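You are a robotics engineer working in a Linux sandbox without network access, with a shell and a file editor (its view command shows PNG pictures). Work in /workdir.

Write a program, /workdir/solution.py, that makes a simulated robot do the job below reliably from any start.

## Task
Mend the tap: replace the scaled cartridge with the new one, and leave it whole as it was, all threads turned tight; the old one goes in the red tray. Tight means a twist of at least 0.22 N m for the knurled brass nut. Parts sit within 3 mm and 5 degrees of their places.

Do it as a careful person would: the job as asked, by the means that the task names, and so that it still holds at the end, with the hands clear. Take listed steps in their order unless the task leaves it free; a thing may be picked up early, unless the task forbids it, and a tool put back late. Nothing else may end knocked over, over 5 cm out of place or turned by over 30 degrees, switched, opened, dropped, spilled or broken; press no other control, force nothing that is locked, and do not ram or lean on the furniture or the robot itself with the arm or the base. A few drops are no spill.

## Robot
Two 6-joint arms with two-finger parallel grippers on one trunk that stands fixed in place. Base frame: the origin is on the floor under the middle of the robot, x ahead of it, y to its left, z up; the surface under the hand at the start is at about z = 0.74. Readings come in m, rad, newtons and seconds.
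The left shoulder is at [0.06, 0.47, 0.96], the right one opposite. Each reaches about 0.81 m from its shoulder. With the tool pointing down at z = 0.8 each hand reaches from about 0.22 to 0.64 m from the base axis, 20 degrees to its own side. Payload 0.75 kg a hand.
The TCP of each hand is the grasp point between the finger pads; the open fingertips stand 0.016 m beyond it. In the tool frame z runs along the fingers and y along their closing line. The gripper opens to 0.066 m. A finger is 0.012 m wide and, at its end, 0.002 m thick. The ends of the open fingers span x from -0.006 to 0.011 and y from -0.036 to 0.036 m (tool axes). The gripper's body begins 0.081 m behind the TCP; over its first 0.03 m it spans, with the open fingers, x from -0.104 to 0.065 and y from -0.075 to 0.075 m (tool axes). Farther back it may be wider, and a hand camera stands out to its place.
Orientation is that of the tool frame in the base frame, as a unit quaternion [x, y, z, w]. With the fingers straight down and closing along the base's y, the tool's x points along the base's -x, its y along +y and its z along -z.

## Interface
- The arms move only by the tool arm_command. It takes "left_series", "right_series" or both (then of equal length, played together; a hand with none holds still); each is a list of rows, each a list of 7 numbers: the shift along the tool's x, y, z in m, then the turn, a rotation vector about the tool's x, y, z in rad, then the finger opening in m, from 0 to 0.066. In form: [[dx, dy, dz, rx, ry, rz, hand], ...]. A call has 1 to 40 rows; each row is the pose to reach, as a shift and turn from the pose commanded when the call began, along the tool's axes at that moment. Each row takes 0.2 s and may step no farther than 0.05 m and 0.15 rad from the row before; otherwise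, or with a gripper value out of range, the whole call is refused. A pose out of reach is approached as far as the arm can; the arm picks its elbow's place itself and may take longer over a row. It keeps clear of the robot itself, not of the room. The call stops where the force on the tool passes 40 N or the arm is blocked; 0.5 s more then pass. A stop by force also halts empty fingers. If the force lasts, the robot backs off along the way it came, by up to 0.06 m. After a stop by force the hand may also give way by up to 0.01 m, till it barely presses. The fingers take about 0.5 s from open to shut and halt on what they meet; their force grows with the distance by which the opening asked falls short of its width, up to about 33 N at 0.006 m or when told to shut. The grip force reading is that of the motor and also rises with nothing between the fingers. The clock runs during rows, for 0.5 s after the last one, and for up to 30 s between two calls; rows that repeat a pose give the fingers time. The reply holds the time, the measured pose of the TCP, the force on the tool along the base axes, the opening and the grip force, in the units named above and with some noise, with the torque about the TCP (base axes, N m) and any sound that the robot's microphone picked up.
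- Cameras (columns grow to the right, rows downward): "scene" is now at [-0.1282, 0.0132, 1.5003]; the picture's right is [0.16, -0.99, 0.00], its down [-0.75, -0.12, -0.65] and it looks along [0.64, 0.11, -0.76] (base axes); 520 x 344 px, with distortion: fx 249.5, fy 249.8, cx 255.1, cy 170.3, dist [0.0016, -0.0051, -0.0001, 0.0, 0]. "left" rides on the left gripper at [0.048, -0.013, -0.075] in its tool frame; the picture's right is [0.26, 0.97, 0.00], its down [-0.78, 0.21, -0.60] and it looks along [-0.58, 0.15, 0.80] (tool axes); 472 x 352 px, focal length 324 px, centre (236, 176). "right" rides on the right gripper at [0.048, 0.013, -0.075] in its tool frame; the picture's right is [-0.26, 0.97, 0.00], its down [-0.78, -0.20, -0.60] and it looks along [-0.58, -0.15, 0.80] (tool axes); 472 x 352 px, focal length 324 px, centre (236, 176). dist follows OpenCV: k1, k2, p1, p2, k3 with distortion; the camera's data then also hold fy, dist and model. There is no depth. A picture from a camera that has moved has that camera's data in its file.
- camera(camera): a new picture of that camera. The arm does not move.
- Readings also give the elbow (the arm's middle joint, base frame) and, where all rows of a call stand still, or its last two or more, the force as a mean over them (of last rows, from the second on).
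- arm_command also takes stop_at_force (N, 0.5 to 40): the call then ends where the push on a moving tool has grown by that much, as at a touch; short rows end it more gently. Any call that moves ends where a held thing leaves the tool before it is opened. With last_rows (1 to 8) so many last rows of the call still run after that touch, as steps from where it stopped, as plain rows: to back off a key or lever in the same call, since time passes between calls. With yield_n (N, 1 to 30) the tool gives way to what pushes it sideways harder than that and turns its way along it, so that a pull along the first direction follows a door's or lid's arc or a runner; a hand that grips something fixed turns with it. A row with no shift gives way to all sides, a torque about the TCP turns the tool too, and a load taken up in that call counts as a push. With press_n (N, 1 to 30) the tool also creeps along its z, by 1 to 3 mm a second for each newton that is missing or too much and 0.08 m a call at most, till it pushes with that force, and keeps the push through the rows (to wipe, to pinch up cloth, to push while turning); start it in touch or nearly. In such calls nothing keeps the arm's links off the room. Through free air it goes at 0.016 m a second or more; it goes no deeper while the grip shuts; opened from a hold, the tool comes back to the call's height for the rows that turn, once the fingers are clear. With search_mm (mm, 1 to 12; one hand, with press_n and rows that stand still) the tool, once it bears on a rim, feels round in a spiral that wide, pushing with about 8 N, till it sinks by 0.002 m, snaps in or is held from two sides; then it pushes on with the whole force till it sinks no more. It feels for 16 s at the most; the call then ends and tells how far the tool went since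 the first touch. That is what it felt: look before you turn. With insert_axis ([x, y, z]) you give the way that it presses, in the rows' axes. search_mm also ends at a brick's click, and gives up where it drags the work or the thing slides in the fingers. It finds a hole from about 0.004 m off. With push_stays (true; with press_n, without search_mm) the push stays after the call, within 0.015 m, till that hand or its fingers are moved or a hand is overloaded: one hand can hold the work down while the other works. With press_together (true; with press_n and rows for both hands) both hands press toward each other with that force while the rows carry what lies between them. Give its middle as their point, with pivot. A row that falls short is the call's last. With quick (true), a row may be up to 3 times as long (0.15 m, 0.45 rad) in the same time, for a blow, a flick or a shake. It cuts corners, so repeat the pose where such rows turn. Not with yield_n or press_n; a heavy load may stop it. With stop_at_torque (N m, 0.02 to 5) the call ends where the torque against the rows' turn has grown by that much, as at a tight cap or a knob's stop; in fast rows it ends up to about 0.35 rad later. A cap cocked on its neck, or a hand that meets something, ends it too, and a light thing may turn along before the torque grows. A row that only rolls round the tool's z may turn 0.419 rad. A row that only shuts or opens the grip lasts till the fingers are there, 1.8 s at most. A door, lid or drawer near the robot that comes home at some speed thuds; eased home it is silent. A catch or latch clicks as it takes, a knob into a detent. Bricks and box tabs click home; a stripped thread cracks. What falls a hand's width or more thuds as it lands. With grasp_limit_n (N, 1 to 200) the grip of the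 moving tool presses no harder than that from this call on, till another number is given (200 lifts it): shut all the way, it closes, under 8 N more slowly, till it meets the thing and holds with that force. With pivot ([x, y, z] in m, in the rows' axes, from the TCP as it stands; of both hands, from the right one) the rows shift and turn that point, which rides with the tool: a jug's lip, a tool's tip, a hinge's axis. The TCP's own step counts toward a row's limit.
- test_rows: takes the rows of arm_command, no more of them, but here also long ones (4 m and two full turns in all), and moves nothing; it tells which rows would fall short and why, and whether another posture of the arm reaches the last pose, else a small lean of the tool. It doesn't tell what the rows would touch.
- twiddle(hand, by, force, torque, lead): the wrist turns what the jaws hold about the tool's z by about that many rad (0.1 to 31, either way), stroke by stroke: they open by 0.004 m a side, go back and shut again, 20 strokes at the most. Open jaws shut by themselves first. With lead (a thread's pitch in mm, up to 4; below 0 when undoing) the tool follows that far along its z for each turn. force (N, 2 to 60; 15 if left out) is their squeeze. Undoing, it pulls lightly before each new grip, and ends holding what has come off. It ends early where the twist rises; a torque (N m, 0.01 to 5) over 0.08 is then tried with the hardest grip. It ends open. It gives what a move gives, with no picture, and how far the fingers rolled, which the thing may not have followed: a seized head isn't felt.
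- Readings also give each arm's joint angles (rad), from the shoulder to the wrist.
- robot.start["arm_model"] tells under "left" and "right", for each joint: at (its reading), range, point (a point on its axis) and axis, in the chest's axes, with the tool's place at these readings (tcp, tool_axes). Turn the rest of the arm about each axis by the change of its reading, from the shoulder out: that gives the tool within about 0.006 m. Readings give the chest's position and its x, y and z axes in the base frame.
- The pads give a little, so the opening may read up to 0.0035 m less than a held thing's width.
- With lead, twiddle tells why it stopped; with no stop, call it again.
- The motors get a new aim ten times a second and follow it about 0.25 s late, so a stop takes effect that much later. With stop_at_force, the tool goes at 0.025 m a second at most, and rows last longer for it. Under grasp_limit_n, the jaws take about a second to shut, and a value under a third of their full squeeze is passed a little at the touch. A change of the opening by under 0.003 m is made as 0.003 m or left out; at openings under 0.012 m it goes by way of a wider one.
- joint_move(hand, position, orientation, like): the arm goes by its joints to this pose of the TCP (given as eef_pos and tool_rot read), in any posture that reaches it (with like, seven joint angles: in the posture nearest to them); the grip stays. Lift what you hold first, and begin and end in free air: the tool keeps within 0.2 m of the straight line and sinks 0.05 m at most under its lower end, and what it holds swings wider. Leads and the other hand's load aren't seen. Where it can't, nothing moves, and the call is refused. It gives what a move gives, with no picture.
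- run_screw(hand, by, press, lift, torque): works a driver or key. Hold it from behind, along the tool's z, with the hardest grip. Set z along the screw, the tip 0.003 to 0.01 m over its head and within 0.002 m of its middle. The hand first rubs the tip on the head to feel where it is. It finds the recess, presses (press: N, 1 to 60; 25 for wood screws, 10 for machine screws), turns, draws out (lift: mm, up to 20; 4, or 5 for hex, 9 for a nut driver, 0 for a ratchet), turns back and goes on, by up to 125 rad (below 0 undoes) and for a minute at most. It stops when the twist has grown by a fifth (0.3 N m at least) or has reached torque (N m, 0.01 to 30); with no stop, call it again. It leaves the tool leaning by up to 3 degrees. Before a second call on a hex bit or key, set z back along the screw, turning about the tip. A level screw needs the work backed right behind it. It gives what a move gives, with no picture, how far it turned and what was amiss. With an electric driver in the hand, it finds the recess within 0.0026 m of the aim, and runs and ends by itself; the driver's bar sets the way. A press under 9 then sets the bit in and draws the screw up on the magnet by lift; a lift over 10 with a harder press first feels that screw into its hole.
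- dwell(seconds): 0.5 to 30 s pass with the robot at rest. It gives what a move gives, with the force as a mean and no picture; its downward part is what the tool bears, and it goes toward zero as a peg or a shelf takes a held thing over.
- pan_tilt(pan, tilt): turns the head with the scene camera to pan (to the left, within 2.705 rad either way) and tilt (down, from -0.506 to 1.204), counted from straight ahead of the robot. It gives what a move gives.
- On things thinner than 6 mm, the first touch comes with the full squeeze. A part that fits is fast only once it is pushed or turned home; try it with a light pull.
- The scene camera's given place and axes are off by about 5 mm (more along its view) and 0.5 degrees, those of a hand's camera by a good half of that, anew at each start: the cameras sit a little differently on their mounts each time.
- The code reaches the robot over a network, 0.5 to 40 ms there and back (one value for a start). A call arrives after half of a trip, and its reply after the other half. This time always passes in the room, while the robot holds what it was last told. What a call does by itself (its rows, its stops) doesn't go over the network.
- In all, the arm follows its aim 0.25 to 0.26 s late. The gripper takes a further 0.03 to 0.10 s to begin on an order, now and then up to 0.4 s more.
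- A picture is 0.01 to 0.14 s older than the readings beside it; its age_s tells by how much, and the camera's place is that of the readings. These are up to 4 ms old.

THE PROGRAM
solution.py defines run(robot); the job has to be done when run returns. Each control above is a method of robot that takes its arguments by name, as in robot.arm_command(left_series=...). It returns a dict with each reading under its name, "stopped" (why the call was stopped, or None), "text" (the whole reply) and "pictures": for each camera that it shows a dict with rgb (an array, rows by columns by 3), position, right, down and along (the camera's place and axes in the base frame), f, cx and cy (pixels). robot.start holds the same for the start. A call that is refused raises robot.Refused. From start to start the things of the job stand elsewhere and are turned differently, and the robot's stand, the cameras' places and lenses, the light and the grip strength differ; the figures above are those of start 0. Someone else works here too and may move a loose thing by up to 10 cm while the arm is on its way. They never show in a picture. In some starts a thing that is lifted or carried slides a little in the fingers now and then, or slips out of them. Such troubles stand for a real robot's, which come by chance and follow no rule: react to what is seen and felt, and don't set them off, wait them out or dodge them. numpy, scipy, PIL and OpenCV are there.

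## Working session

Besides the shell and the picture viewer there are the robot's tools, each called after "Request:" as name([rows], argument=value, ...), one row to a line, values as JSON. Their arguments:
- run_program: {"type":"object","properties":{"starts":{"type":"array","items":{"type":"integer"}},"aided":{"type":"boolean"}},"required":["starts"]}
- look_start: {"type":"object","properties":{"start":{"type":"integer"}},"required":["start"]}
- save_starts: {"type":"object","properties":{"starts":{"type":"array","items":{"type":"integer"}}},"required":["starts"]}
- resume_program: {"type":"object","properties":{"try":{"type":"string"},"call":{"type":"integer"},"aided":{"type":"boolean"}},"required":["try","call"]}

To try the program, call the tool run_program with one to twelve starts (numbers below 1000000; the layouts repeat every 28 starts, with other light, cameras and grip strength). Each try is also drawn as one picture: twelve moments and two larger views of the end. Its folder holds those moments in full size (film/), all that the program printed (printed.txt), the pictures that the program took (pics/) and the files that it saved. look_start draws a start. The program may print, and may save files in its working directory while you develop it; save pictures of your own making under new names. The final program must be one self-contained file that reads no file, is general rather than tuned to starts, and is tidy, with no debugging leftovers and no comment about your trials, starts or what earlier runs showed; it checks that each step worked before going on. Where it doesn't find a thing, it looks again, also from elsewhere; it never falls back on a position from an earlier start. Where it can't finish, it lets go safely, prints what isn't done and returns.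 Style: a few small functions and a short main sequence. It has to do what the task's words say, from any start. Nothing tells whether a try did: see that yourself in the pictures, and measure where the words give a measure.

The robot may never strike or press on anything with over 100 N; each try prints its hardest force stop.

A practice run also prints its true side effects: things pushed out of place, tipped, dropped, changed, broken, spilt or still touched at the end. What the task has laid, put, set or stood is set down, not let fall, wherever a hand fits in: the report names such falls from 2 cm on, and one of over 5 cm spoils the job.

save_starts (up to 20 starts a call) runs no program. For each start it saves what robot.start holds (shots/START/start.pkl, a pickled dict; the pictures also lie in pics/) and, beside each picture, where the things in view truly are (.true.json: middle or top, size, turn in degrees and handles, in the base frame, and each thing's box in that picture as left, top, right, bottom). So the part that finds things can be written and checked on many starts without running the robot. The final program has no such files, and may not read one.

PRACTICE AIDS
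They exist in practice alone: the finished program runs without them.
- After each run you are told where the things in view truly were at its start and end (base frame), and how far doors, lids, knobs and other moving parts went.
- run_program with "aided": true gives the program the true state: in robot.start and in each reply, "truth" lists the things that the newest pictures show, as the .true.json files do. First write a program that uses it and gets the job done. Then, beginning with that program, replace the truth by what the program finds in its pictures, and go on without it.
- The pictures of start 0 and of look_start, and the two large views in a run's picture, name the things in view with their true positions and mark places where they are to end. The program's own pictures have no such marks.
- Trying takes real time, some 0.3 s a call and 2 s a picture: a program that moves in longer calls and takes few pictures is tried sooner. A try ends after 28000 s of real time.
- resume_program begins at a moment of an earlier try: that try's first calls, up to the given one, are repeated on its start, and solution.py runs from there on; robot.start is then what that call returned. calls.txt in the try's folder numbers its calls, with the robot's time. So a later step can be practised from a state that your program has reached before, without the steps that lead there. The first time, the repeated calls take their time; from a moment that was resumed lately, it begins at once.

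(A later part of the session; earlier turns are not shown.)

```bash
cd /workdir && sed -n 1100,1645p solution.py
```

```text
        R = hand_rot(bearing(points[0] - arm.shoulder) + side, lean)
        path = [pose(point - R @ FINGERTIP, R) for point in points]
        if all(clearance(apply(T, hand), posts) > 0 and effort(arm, T) < np.inf for T in path):
            return arm, path


def plan_topple(bench, lever):
    """The stroke that tips the lever from its side onto its foot, following the arc of the point that it pushes."""
    edge, axis = lever.pose[:3, 3] - lever.radius * UP, lever.pose[:3, 2]
    arc = ((0.048, 0.034), (0.028, 0.034), (0.014, 0.039), (0, 0.041), (-0.016, 0.039))
    if cells(bench.inland, edge - 0.024 * axis) > 0.01:
        return plan_stroke(bench, lever, [edge + out * axis + up * UP for out, up in arc])


def plan_shove(bench, part):
    """The shortest stroke that shoves a part to where it can be gripped, by the way that leaves it the most room."""
    points, posts, middle = apply(part.pose, part.points), bench.posts(part), apply(part.pose, part.middle)
    middle[2] = points[:, 2].min() + 0.014
    room = lambda shift: min(beside(points + shift, posts).min(), cells(bench.inland, middle + shift) - 0.06)
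    ways = [turn(k * np.pi / 8)[:, 0] for k in range(16)]
    for length in (0.03, 0.05, 0.08):
        for way in sorted(ways, key=lambda way: -room(length * way)):
            start = middle + (((points - middle) @ way).min() - 0.016) * way
            if room(length * way) > min(0, room(0)) and room(length * way / 2) > min(0, room(0)) - 0.002:
                plan = plan_stroke(bench, part, np.linspace(start, start + (length + 0.012) * way, 4))
                if plan and plan_grasp(bench, part, shifted(part.gripped(), length * way)):
                    return plan


def free_spots(bench, arm, margin):
    """Poses on the bare mat for the held part, as nearly upright as the grasp allows.

    Those come first that are near the tap, roomy, easy to reach and well away from the table's edge.
    """
    part, grasp, posts = arm.part, inv(arm.hold), bench.posts(arm.part)
    lean = np.arctan2(-grasp[2, 0], -grasp[2, 2])
    quarters = next(k for k in (0, 1, -1, 2, -2) if -0.75 < lean + k * np.pi / 2 < 1.02)
    places, hand = GRID[::3, ::3].reshape(-1, 3), hand_points(arm.width)
    room, out = np.minimum(cells(bench.room, places), beside(places, posts)), arm.distance(places)
    shared = np.maximum(*[other.distance(places) for other in bench.arms]) < 0.63
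    cost = norm(places) - 4 * np.minimum(room, 0.065) + 2 * np.maximum(0, np.abs(out - 0.44) - 0.08) + 0.05 * shared
    cost -= part.height / part.radius * np.minimum(cells(bench.inland, places), 0.13)
    for k in np.argsort(cost):
        for side in SIDES if room[k] > part.radius + 0.008 and 0.27 < out[k] < 0.75 else ():
            spot = facing(arm, part, places[k], grasp, side, quarters)
            if effort(arm, spot @ grasp) < np.inf:
                points, own = apply(spot @ grasp, hand), part_posts(part, spot)
                low = points[(points[:, 2] < 0.06) & cells(bench.table, points) & (beside(points, posts) > 0.03)]
                if ((cells(bench.room, own) - own[:, 2]).min() > 0.6 * margin
                        and cells(bench.room, low).min(initial=1) > 0.2 * margin
                        and min(clearance(points, posts), beside(own, posts).min() - part.radius) > margin):
                    yield spot


def plan_spot(bench, arm, wishes):
    """The handiest free spot that meets one of the wishes, taken in their order, or else any. None if there is none."""
    def raisable(limit):
        gripped = (1, 2) if arm.part.rolls else (2,)
        return lambda spot: tipped(spot) not in gripped or plan_grasp(bench, arm.part, spot, limit=limit)

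    for wish in (*wishes, raisable(0.35), raisable(1.9), lambda spot: True):
        for margin in (0.025, 0.012):
            for spot in free_spots(bench, arm, margin):
                if wish(spot):
                    return spot


# ---------------------------------------------------------------- finding, taking and placing a part

STAND_OFF = 0.045                                          # the hand looks at a part from this far back
CLEAR = 0.48                                               # score of a part that is clearly seen
TRIM = np.repeat([0.012, 0.06], 3)                         # the most by which an aim is trimmed


def see(arm, part):
    """Correct the pose of a standing part by a picture from where the hand is. False if it is not there."""
    view = arm.look()
    fits = [fit_part(view, part, part.pose, spread) for spread in (STANDING, TILTED)]
    T, score = fits[int(fits[1][1] > fits[0][1] + 0.04)]
    if score > CLEAR:
        part.pose = T
    return score > CLEAR


def see_in_hand(arm):
    """Correct the pose of the part in the fingers by a picture; it may have slid or swung. False if it is not seen."""
    view, hand, part = arm.look(), arm.pose, arm.part
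    frame = pose(hand[:3, 3] + 0.006 * hand[:3, 2], hand_rot(hand_yaw(hand)))
    fits = [fit_part(view, part, hand @ arm.hold, IN_HAND * share, frame) for share in (0.15, 1, 2.5)]
    if max(score for _, score in fits) < CLEAR:
        swings = np.outer(np.r_[-5:0, 1:6], [0, 0, 0, 0, 0.33, 0]) + [0, 0, 0.006, 0, 0, 0]
        fits += [fit_part(view, part, T, IN_HAND * 1.8, frame) for T in nudged(hand @ arm.hold, frame, swings)]
    T, score = fits[np.argmax([score - 0.05 * min(k, 3) for k, (_, score) in enumerate(fits)])]
    if score > 0.8 * CLEAR:
        arm.hold = inv(hand) @ T
    return score > 0.8 * CLEAR


def search(bench, part, target, first=True):
    """Look for a part near a place and on the tap, from several sides; one that is not plain must show from three."""
    arm = bench.take_arm(bench.arm_for(target))
    arm.set_grip(OPEN)
    views, guesses = [], []
    for side in (0, 2.0, -2.0, 1.0, -1.0):
        T = view_pose(arm, target + 0.02 * UP, bearing(target - arm.shoulder) + side, 0.28)
        if arm.reaches(T) and clearance(apply(T, hand_points(OPEN)), bench.posts(part)) > 0.015:
            arm.travel(T)
            views.append(arm.look())
            T, score, sure = scan(views[-1], part, bench.places(part, target))
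            if score > CLEAR + 0.2 and sure and not tipped(T):
                part.pose, part.known = T, True
                return
            if score > CLEAR and sure:
                guesses += [T] + [T @ pose(2 * part.middle, rot([np.pi, 0, 0]))] * bool(tipped(T))
    T, score = max((agreed(views, part, T) for T in guesses), key=lambda fit: fit[1], default=(None, 0))
    if first and guesses and norm((T[:3, 3] - target)[:2]) > 0.06:
        search(bench, part, T[:3, 3] * [1, 1, 0], False)
    elif score > CLEAR + 0.04:
        part.pose, part.known = T, True


def locate(bench, part):
    """Make sure that the part's pose is known: look where it was last, and then farther afield."""
    if not part.known:
        bench.survey()
    around = [(0, 0, 0), (0, 0.17, 0), (0, -0.17, 0), (0.14, 0, 0), (-0.12, 0, 0), (0, 0.32, 0), (0, -0.32, 0)]
    for target in part.pose[:3, 3] * [1, 1, 0] + around:
        if not part.known and cells(bench.table, target):
            search(bench, part, target)
    if not part.known:
        raise Failed(f'the {part.name} is not to be found')


def slide(arm, T, heights):
    """Step the hand through heights above pose T, trimming the aim so that no load pushes it off that line.

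    After each step it yields the height asked for and the height reached.
    """
    trim = np.zeros(6)
    for height in heights:
        arm.follow([moved(shifted(T, height * UP), trim)])
        error = gap(arm.pose, T)
        trim = np.clip(trim + 0.5 * error * [1, 1, 0, 1, 1, 1], -TRIM, TRIM)
        yield height, -error[2]


def descend(arm, T):
    """Come down to pose T beside a part, which is not where it should be if the fingers land on something."""
    arm.go(arm.leant(shifted(T, 0.022 * UP)), step=0.008)
    if any(reached > asked + 0.009 for asked, reached in slide(arm, T, (0.014, 0.006, 0))):
        raise Lost


def shut_on(arm, part, T):
    """Bring the open fingers to pose T and shut them on the part."""
    steps = slide(arm, T, [0] * 4)
    while norm(gap(arm.pose, T)[:3] * [1, 1, 0.5]) > 0.0014 and next(steps, None):
        pass
    arm.hold_still()
    arm.set_grip(0)
    if abs(arm.width - part.span(part.pose)) > 0.003:
        raise Lost
    arm.part, arm.hold, arm.held_width = part, inv(arm.pose) @ part.pose, arm.width
    arm.hold[1, 3] = 0


def take(arm, part, grasp):
    """Go down on the part, looking on the way, and shut the fingers on it."""
    def target():
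        if not see(arm, part):
            raise Lost
        return part.gripped() @ grasp

    arm.set_grip(opening(part.span(part.pose)))
    arm.travel(arm.leant(backed(part.gripped() @ grasp, STAND_OFF)))
    descend(arm, target())
    T = target()
    shut_on(arm, part, T)
    return T


def clear_spout(arm):
    """Slide a part that stands close by the spout out from under it."""
    middle = apply(arm.pose @ arm.hold, arm.part.middle)
    away = (middle - [np.clip(middle[0], SPOUT[-1][0], 0), 0, 0]) * [1, 1, 0]
    lack = SPOUT[-1][2] + arm.part.radius + 0.014 - norm(away)
    if lack > 0 and middle[2] < 0.05:
        arm.go(shifted(arm.pose, away / norm(away) * lack + 0.002 * UP), step=0.004)


def lift(arm):
    """Draw the part straight up. As long as it binds, circle the hand under a slowly growing pull."""
    start, height, lead, binds = arm.pose, 0, 0.009, False
    for _ in range(16):
        T = shifted(start, (height + lead) * UP)
        arm.circle(T, min(lead - 0.009, 0.008)) if binds else arm.follow([T])
        risen = arm.pose[2, 3] - start[2, 3]
        binds = risen < height + 0.003
        height, lead = risen, min(lead + 0.004 * binds, 0.029)
        if height > (0.026 if start[2, 3] > 0.08 else 0.012):
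            arm.go(raised(shifted(start, height * UP), HOVER), step=0.008)
            return
    raise Lost


def lower(arm, T, force):
    """Lower the hand to pose T till something snaps in or it bears with this force; how far above T it stays."""
    def heights(height):
        """The steps are short near the end, and for as long as the hand is off its line."""
        while height > -0.055:
            height -= 0.007 if height > 0.02 and norm(gap(arm.pose, T)[:2]) < 0.0008 else 0.003
            yield height

    before, snapped = arm.pose[2, 3] - T[2, 3], arm.snapped
    for asked, reached in slide(arm, T, heights(before)):
        bears = reached - asked > 0.0014 * force + 0.006 or arm.force[2] > force + 6 * (before - reached > 0.001)
        if bears or arm.snapped > snapped or arm.reply['stopped'] or reached < -0.025:
            break
        before = reached
    return reached


def leave(arm, part):
    """Open the fingers, draw back and look. False if the part is not where it was let go."""
    arm.let_go()
    arm.go(arm.leant(backed(arm.pose, STAND_OFF)), step=0.012)
    part.known = see(arm, part)
    arm.hover(arm.pose)
    return part.known


def set_down(arm, goal):
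    """Put the held part on the table or in the tray. False if it is still held."""
    part = arm.part
    arm.hover(goal @ inv(arm.hold))
    hold, seen = arm.hold, see_in_hand(arm)
    T = goal @ inv(arm.hold)
    if norm(gap(hold, arm.hold)[3:]) > 0.25 or not arm.reaches(T):
        return False
    arm.go(shifted(T, (0.022 if seen else 0.06) * UP), step=0.015)
    if lower(arm, T, 8) > 0.009 and seen:
        lift(arm)
        return False
    part.pose = shifted(goal, gap(T, arm.pose)[:3])
    leave(arm, part)
    return True


def put_aside(bench, *wishes):
    """Set the held part down on the mat; if no room shows, the arm may be hiding it."""
    for _ in range(4):
        bench.survey()
        spot = plan_spot(bench, bench.arm, wishes)
        if spot is None:
            bench.arm.travel(bench.arm.rest)
        elif set_down(bench.arm, spot):
            return
    raise Failed(f'the {bench.arm.part.name} cannot be set down')


def push(bench, part, plan):
    """Push the part along a planned stroke. It then has to be found anew."""
    if plan is None:
        raise Failed(f'the {part.name} is out of reach')
    arm, path = plan
    bench.take_arm(arm).set_grip(0)
    arm.travel(arm.leant(shifted(path[0], 0.045 * UP)))
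    descend(arm, path[0])
    arm.go(*path[1:], step=0.003)
    arm.hover(arm.pose)
    raise Lost


def pick_up(bench, part, goal=None, keyed=True):
    """Lift the part with a grasp that also serves at the goal if there is one; returns the pose to put it in."""
    plan = plan_grasp(bench, part, part.gripped(), goal, keyed) or plan_grasp(bench, part, part.gripped())
    if plan is None:
        push(bench, part, None if on_tap(part.pose) else plan_shove(bench, part))
    arm, grasp, end = plan
    bench.misses.append(part.gripped() @ grasp)
    take(bench.take_arm(arm), part, grasp)
    bench.misses.pop()
    clear_spout(arm)
    lift(arm)
    return end


def find(bench, part):
    """Make sure that the part's pose is known; if it has fallen over, raise it by quarter turns."""
    locate(bench, part)
    if tipped(part.pose) == 1 and not part.rolls:
        push(bench, part, plan_topple(bench, part))
    if tipped(part.pose):
        pick_up(bench, part)
        put_aside(bench)
        raise Lost


# ---------------------------------------------------------------- the steps of the job

STROKE = 2.6                                               # the wrist rolls this far to either side
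TIGHT = 0.42                                               # twist to read at the nut, the wrist's friction included


def put_at_hand(bench, part):
    """Stand the held part where the main arm can take it to the tap, or at least reach it."""
    near = lambda spot, distance: bench.main.distance(spot[:3, 3]) < distance
    put_aside(bench, lambda spot: near(spot, 0.56) and plan_grasp(bench, part, spot, part.seat, part.keyed),
              lambda spot: near(spot, 0.64))


def take_off(bench, part):
    """Lift a part off the tap and stand it on the mat."""
    find(bench, part)
    if on_tap(part.pose):
        pick_up(bench, part)
        put_at_hand(bench, part)
    return part.known and not on_tap(part.pose)


def in_tray(bench, part):
    bench.find_tray()
    return part.known and bench.in_tray(apply(part.pose, part.middle))


def discard(bench, part):
    """Stand the old cartridge in the red tray."""
    def target():
        inward = (bench.arm.shoulder - bench.tray) * [1, 1, 0]
        return bench.tray + inward / norm(inward) * np.clip(norm(inward) - 0.68, 0, 0.012)

    locate(bench, part)
    if in_tray(bench, part):
        return True
    find(bench, part)
    pick_up(bench, part, pose(target()), False)
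    arm = bench.arm
    for _ in range(3):
        goal = facing(arm, part, target(), inv(arm.hold))
        if effort(arm, goal @ inv(arm.hold)) < np.inf:
            arm.hover(goal @ inv(arm.hold))
            bench.find_tray()
            if norm(target() - goal[:3, 3]) < 0.012 and set_down(arm, goal):
                return in_tray(bench, part)
    onward = lambda limit: lambda spot: plan_grasp(bench, part, spot, pose(target()), False, limit)
    put_aside(bench, onward(1.5), onward(np.inf))
    return False


def check_tray(bench, part):
    """With the hands clear, see that the old cartridge still stands in the tray."""
    bench.arm.travel(bench.arm.rest)
    view = bench.picture()
    part.known &= part.colour(view.colours(view.project(apply(part.pose, part.top)))).mean() > 0.4
    return discard(bench, part)


def insert(arm, part, end):
    """Push the held part home on the tap. False if it does not go in."""
    arm.hover(end @ inv(arm.hold))
    if not see_in_hand(arm):
        return False
    T = end @ inv(arm.hold)
    if effort(arm, T) == np.inf or T[2, 2] > -0.96:
        return False
    arm.go(raised(T, HOVER + 0.022), raised(T, HOVER + 0.014), step=0.008)
    arm.snapped = False
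    for radius in (0.003, 0.005):
        above = lower(arm, T, 10)
        if above < 0.0025:
            break
        arm.circle(shifted(T, (above - 0.004) * UP), radius)
    if arm.snapped or lower(arm, T, part.push if above < 0.025 else 10) < 0.005:
        return True
    lift(arm)
    return False


def put_on(bench, part):
    """Put a part on the tap, as far as its seat, its thread or its catch."""
    find(bench, part)
    end = pick_up(bench, part, shifted(part.seat, part.travel * UP), part.keyed)
    if end is None or not insert(bench.arm, part, end):
        put_at_hand(bench, part)
        return False
    part.pose = end
    return leave(bench.arm, part) and seated(part, part.travel)


def seated(part, height=0.0):
    straight = part.pose[2, 2] > np.cos(0.06) and (part.name != 'lever' or abs(bearing(part.pose[:3, 0])) < 0.055)
    return straight and norm(part.pose[:3, 3] - part.seat[:3, 3] - height * UP) < 0.003


def press_home(arm, part):
    """Press with both fingertips on the top of a part on the tap, and look at it again."""
    radius, _, height = apply(part.seat, part.top[0])
    R = hand_rot(bearing(-arm.shoulder))
    T = arm.leant(pose(height * UP - R @ FINGERTIP, R), height * UP)
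    arm.set_grip(2 * radius - 0.002)
    arm.travel(shifted(T, 0.03 * UP))
    lower(arm, T, 34)
    arm.hold_still()
    arm.go(arm.leant(shifted(T, 0.025 * UP)), step=0.008)
    arm.set_grip(OPEN)
    part.known = see(arm, part)
    arm.hover(arm.pose)


def snap_on(bench, part):
    """Put on a part that is fast only once it has snapped in."""
    if not put_on(bench, part):
        return False
    if not bench.arm.snapped:
        press_home(bench.arm, part)
    return bench.arm.snapped and part.known and seated(part)


def grip_nut(arm, nut, side):
    """Take the nut with the hand upright and the wrist at one end of its stroke."""
    nut.pose = pose(nut.pose[2, 3] * UP)
    T = nut.pose @ pose((nut.grip + 0.006) * UP, hand_rot(bearing(-arm.shoulder) + side * STROKE))
    T = take(arm, nut, inv(nut.pose) @ arm.leant(T, apply(nut.pose, nut.grip * UP)))
    if off_axis(arm, T):
        grip_again(arm, nut, T)
    return T


def off_axis(arm, T):
    """Whether the fingers have shut so far to the side of pose T that the hand would bind as it turns."""
    return abs((inv(T) @ arm.pose)[0, 3]) > 0.002


def grip_again(arm, nut, T):
    for _ in range(3):
        arm.let_go()
        arm.roll(arm.joints_for(T)[5] - arm.aim[5], 0.3)
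        shut_on(arm, nut, T)
        if not off_axis(arm, T):
            break


def comes_up(arm):
    """Whether a light pull lifts what the fingers hold; it is put down again."""
    held = arm.pose
    light = all(arm.force[2] > -12 for _ in slide(arm, held, (0.003, 0.006, 0.009, 0.012)))
    free = light and arm.pose[2, 3] - held[2, 3] > 0.0045
    arm.go(shifted(held, -0.002 * UP) if free else held, step=0.004)
    return free


def unscrew(bench, nut):
    """Turn the nut until a light pull lifts it, and take it off."""
    find(bench, nut)
    if not on_tap(nut.pose):
        return True
    arm = bench.take_arm(bench.main)
    T = grip_nut(arm, nut, -1)
    for _ in range(9):
        if comes_up(arm):
            nut.pose = shifted(nut.seat, nut.travel * UP)
            return leave(arm, nut) and take_off(bench, nut)
        arm.roll(-0.3, 0.05)
        arm.roll(0.3 - 2 * STROKE, 0.2, stop_at_torque=0.6)
        grip_again(arm, nut, T)
    raise Failed('the nut does not come off')


def wring(arm):
    """Turn on in small steps till the nut is tight; the twist that it then bears."""
    for _ in range(20):
        arm.roll(0.012, 0.1)
        if arm.torque[2] > TIGHT:
            break
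    return arm.torque[2]


def tighten(bench, nut):
    """Screw the nut down, pressing lightly, and tighten it. If it has gone on askew, take it off and begin anew."""
    find(bench, nut)
    if not on_tap(nut.pose):
        persist(bench, put_on, nut)
    arm = bench.take_arm(bench.main)
    T = grip_nut(arm, nut, 1)
    for stroke in range(10):
        arm.hold_still(0.004)
        free = arm.roll(2 * STROKE, 0.1 if stroke < 2 else 0.06, stop_at_torque=0.22)
        tight = not free and wring(arm) > 0.9 * TIGHT
        if tight:
            print(f'The wrist reads a twist of {arm.torque[2]:.2f} N m on the nut.')
            break
        grip_again(arm, nut, shifted(T, -0.001 * min(stroke + 1, 4) * UP))
    nut.pose = nut.seat
    if leave(arm, nut) and seated(nut):
        return tight
    persist(bench, unscrew, nut)
    return False


def persist(bench, step, part):
    """Do a step until it has checked out, looking for the part anew whenever it is lost."""
    for _ in range(10):
        try:
            if step(bench, part):
                return
        except Lost:
            arm = bench.arm
            if arm.part:
                print(f'The {part.name} has slipped from the fingers.')
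                part.pose = upright(arm.pose @ arm.hold)
            part.known = False
            arm.let_go()
            arm.hover(arm.pose)
    raise Failed('it went wrong each time')


def steps_of(bench):
    lever, shroud, nut, old, new = bench.parts
    return [(take_off, lever), (take_off, shroud), (unscrew, nut), (discard, old), (put_on, new),
            (put_on, nut), (tighten, nut), (snap_on, shroud), (snap_on, lever), (check_tray, old)]


def withdraw(bench):
    """Put back whatever is still held where it came from, and move the hand clear."""
    arm = bench.arm
    with contextlib.suppress(Lost):
        if arm.part and arm.pose[2, 3] > HOVER - 0.01:
            T = arm.part.pose @ inv(arm.hold)
            arm.hover(T)
            lower(arm, T, 10)
    arm.let_go()
    arm.travel(arm.rest)


def run(robot):
    bench = Bench(robot)
    steps = steps_of(bench)
    try:
        bench.set_up()
        while steps:
            persist(bench, *steps[0])
            steps.pop(0)
        print('The tap is mended and the old cartridge is in the tray.')
    except (Failed, robot.Refused, ValueError) as trouble:
        print(f'Stopped: {trouble}. Not done:', ', '.join(f'{step.__name__}({part.name})' for step, part in steps))
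        withdraw(bench)
```

```bash
cd /workdir && awk '$2>285 && $2<1040' runs/056_start5030/calls.txt | awk '{printf "%s:%s:%s ", $1,$2,substr($4,1,3)} END{print ""}'; ls runs/056_start5030/pics | grep png | tr '\n' ' '; cat mont.py; cat mk.py; ls src
```

```text
192:285.1:arm 193:285.1:cam 194:287.9:arm 195:288.9:dwe 196:288.9:cam 197:290.3:arm 198:294.4:arm 199:294.4:cam 200:296.2:arm 201:297.1:arm 202:298.0:arm 203:298.9:arm 204:298.9:cam 205:300.0:arm 206:301.4:arm 207:302.3:arm 208:303.2:arm 209:306.3:arm 210:307.2:arm 211:310.4:arm 212:311.3:arm 213:314.1:arm 214:314.8:arm 215:316.1:arm 216:316.9:joi 217:318.6:arm 218:319.6:dwe 219:319.6:cam 220:321.6:arm 221:324.1:arm 222:324.1:cam 223:333.5:arm 224:333.5:cam 225:345.9:arm 226:347.2:arm 227:347.2:cam 228:359.1:arm 229:359.1:cam 230:369.4:arm 231:369.4:cam 232:380.0:dwe 233:380.0:cam 234:381.4:arm 235:385.1:arm 236:385.1:cam 237:386.6:arm 238:387.6:arm 239:388.5:arm 240:389.4:arm 241:389.4:cam 242:390.4:arm 243:391.7:arm 244:392.6:arm 245:393.5:arm 246:397.4:arm 247:398.4:dwe 248:398.4:cam 249:402.7:arm 250:402.7:cam 251:405.8:arm 252:406.7:arm 253:407.6:arm 254:408.5:arm 255:409.4:arm 256:410.3:arm 257:411.2:arm 258:412.2:arm 259:413.1:arm 260:414.0:arm 261:414.7:arm 262:416.0:arm 263:417.5:arm 264:417.5:cam 265:420.5:arm 266:421.2:arm 267:422.9:arm 268:423.9:dwe 269:423.9:cam 270:425.3:arm 271:429.4:arm 272:429.4:cam 273:439.2:arm 274:439.2:cam 275:452.4:arm 276:453.9:arm 277:453.9:cam 278:466.4:arm 279:466.4:cam 280:477.2:arm 281:477.2:cam 282:488.1:dwe 283:488.2:cam 284:489.3:arm 285:497.2:arm 286:497.3:cam 287:499.0:arm 288:499.9:arm 289:500.8:arm 290:501.8:arm 291:502.5:arm 292:505.4:arm 293:506.4:dwe 294:506.4:cam 295:507.7:arm 296:512.5:arm 297:512.5:cam 298:522.1:arm 299:522.1:cam 300:535.2:arm 301:536.8:arm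 302:536.8:cam 303:549.3:arm 304:549.3:cam 305:559.9:arm 306:559.9:cam 307:571.2:dwe 308:571.3:cam 309:572.6:arm 310:576.7:arm 311:576.7:cam 312:578.7:arm 313:579.6:arm 314:580.3:arm 315:583.0:arm 316:584.0:dwe 317:584.0:cam 318:585.4:arm 319:590.1:arm 320:590.1:cam 321:600.0:arm 322:600.0:cam 323:613.1:arm 324:614.6:arm 325:614.6:cam 326:627.3:arm 327:627.3:cam 328:638.2:arm 329:638.2:cam 330:648.3:dwe 331:648.3:cam 332:649.7:arm 333:657.6:arm 334:657.6:cam 335:659.5:arm 336:660.5:arm 337:661.4:arm 338:662.3:arm 339:663.0:arm 340:665.9:arm 341:666.9:dwe 342:666.9:cam 343:668.3:arm 344:673.0:arm 345:673.0:cam 346:682.7:arm 347:682.7:cam 348:695.8:arm 349:697.4:arm 350:697.4:cam 351:709.8:arm 352:709.8:cam 353:720.3:arm 354:720.3:cam 355:730.5:dwe 356:730.5:cam 357:732.0:arm 358:736.1:arm 359:736.1:cam 360:738.1:arm 361:739.0:arm 362:739.7:arm 363:742.4:arm 364:743.4:dwe 365:743.4:cam 366:744.8:arm 367:749.3:arm 368:749.3:cam 369:759.0:arm 370:759.0:cam 371:772.0:arm 372:773.5:arm 373:773.5:cam 374:786.2:arm 375:786.2:cam 376:797.0:arm 377:797.0:cam 378:808.5:dwe 379:808.5:cam 380:809.9:arm 381:813.2:arm 382:813.2:cam 383:814.7:arm 384:815.6:arm 385:816.6:arm 386:817.5:arm 387:817.5:cam 388:818.4:arm 389:819.7:arm 390:820.6:arm 391:821.6:arm 392:825.3:arm 393:826.3:dwe 394:826.3:cam 395:828.9:arm 396:828.9:cam 397:832.0:arm 398:833.1:arm 399:834.0:arm 400:834.9:arm 401:835.8:arm 402:836.7:arm 403:837.6:arm 404:838.5:arm 405:839.5:arm 406:840.4:arm 407:841.2:arm 408:842.5:arm 409:844.0:arm 410:844.0:cam 411:846.8:arm 412:847.5:arm 413:849.2:arm 414:850.2:dwe 415:850.2:cam 416:851.6:arm 417:855.7:arm 418:855.7:cam 419:865.5:arm 420:865.5:cam 421:878.5:arm 422:880.0:arm 423:880.0:cam 424:892.5:arm 425:892.5:cam 426:903.5:arm 427:903.5:cam 428:915.2:dwe 429:915.2:cam 430:916.5:arm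 431:920.7:arm 432:920.7:cam 433:922.6:arm 434:923.5:arm 435:924.5:arm 436:925.4:arm 437:925.4:cam 438:926.5:arm 439:927.4:arm 440:928.3:arm 441:929.0:arm 442:930.3:arm 443:931.3:arm 444:932.2:arm 445:936.1:arm 446:937.1:dwe 447:937.1:cam 448:946.8:arm 449:946.8:cam 450:949.9:arm 451:950.8:arm 452:951.7:arm 453:952.6:arm 454:953.5:arm 455:954.5:arm 456:955.4:arm 457:956.3:arm 458:957.2:arm 459:958.1:arm 460:958.8:arm 461:960.1:arm 462:961.7:arm 463:961.7:cam 464:964.6:arm 465:965.4:arm 466:967.1:arm 467:968.1:dwe 468:968.1:cam 469:969.4:arm 470:974.4:arm 471:974.4:cam 472:979.9:dwe 473:979.9:cam 474:981.3:arm 475:985.2:arm 476:985.2:cam 477:987.0:arm 478:987.9:arm 479:988.8:arm 480:989.7:arm 481:989.8:cam 482:990.8:arm 483:992.1:arm 484:993.0:arm 485:993.9:arm 486:996.6:arm 487:999.9:arm 488:1001.0:dwe 489:1001.0:cam 490:1002.7:arm 491:1002.7:cam 492:1005.2:arm 493:1006.1:arm 494:1007.0:arm 495:1007.9:arm 496:1008.8:arm 497:1009.8:arm 498:1010.7:arm 499:1011.6:arm 500:1012.5:arm 501:1013.4:arm 502:1014.1:arm 503:1015.4:arm 504:1017.0:arm 505:1017.0:cam 506:1019.6:arm 507:1020.6:dwe 508:1020.6:cam 509:1021.6:dwe 510:1021.6:cam 511:1023.0:arm 512:1026.1:arm 513:1026.1:cam 514:1029.1:arm 515:1033.6:arm 516:1033.6:cam 517:1035.5:arm 518:1036.4:arm 519:1037.3:arm 520:1038.2:arm 521:1038.2:cam 522:1039.4:arm 
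000_left.png 000_right.png 000_scene.png 007_scene.png 009_scene.png 011_left.png 012_left.png 015_left.png 017_left.png 020_left.png 022_left.png 025_left.png 027_left.png 030_left.png 034_left.png 039_left.png 050_scene.png 053_left.png 068_left.png 074_left.png 079_left.png 090_scene.png 093_left.png 109_left.png 115_left.png 120_left.png 183_left.png 187_left.png 193_left.png 207_scene.png 209_left.png 224_left.png 227_scene.png 230_left.png 235_left.png 251_scene.png 254_left.png 256_left.png 260_left.png 262_left.png 265_left.png 267_scene.png 270_left.png 275_left.png 282_scene.png 284_left.png 298_left.png 304_scene.png 307_left.png 309_left.png 313_left.png 315_left.png 318_left.png 320_scene.png 323_left.png 331_scene.png 334_left.png 336_left.png 340_left.png 342_left.png 344_left.png 347_scene.png 350_left.png 356_scene.png 359_left.png 361_left.png 364_left.png 367_left.png 369_left.png 371_scene.png 374_left.png 382_scene.png 385_left.png 387_left.png 390_left.png 393_left.png 395_left.png 397_scene.png 400_left.png 406_scene.png 409_left.png 411_left.png 414_left.png 417_left.png 419_left.png 421_scene.png 424_left.png 429_left.png 436_scene.png 438_left.png 452_left.png 457_scene.png 460_left.png 462_left.png 465_left.png 467_left.png 470_left.png 472_scene.png 475_left.png 480_left.png 490_scene.png 492_left.png 506_left.png 511_scene.png 514_left.png 516_scene.png 519_left.png 524_left.png 532_scene.png 534_left.png 548_left.png 551_scene.png 553_scene.png 556_left.png 559_left.png 564_left.png 572_left.png 597_left.png 602_left.png 607_left.png 614_left.png 636_left.png 640_left.png 645_left.png 686_left.png 691_left.png 696_left.png 704_left.png 730_left.png 754_left.png 759_left.png 764_left.png 771_left.png 792_left.png 814_left.png 819_scene.png 821_scene.png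 import sys,cv2,numpy as np
def mont(files,out,cols=3,scale=1.0,labels=True):
    ims=[]
    for f in files:
        im=cv2.imread(f) if isinstance(f,str) else f
        im=cv2.resize(im,None,fx=scale,fy=scale,interpolation=cv2.INTER_CUBIC)
        if labels and isinstance(f,str): cv2.putText(im,f[-28:],(2,12),0,0.4,(0,255,255),1)
        ims.append(im)
    h=max(i.shape[0] for i in ims); w=max(i.shape[1] for i in ims)
    rows=(len(ims)+cols-1)//cols
    M=np.zeros((rows*h,cols*w,3),np.uint8)
    for k,i in enumerate(ims): M[k//cols*h:k//cols*h+i.shape[0],k%cols*w:k%cols*w+i.shape[1]]=i
    cv2.imwrite(out,M)
if __name__=='__main__':
    mont(sys.argv[4:],sys.argv[1],int(sys.argv[2]),float(sys.argv[3]))
import sys,glob,pickle,base64
exp=sys.argv[1]
src=''.join(open(f).read() for f in sorted(glob.glob('/workdir/src/*.py')))
res=(0,'')
if len(sys.argv)>2:
    n,b=pickle.load(open(f'/workdir/runs/{sys.argv[2]}/cps.pkl','rb'))[sys.argv[3]]
    res=(n,base64.b64encode(b).decode()); print('resume',sys.argv[2],'call',n,len(b))
out=src+f'\nRESUME={res!r}\n'+open('/workdir/devlog.py').read()+open(exp).read()
compile(out,'solution.py','exec')
open('/workdir/solution.py','w').write(out)
a_geom.py
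b_arm.py
c_view.py
d_parts.py
e_calib.py
f_bench.py
g_skills.py
```

```bash
cd /workdir && P=runs/056_start5030/pics && python3 mont.py v/a.png 4 0.75 $P/227_scene.png $P/230_left.png $P/235_left.png $P/251_scene.png $P/254_left.png $P/256_left.png $P/260_left.png $P/270_left.png $P/275_left.png $P/282_scene.png $P/284_left.png $P/298_left.png $P/304_scene.png $P/307_left.png $P/309_left.png $P/313_left.png && python3 mont.py v/b.png 4 0.75 $P/315_left.png $P/323_left.png $P/334_left.png $P/336_left.png $P/350_left.png $P/359_left.png $P/374_left.png $P/385_left.png $P/400_left.png $P/409_left.png $P/424_left.png $P/429_left.png $P/438_left.png $P/452_left.png $P/460_left.png $P/475_left.png
```

```text
(no output)
```

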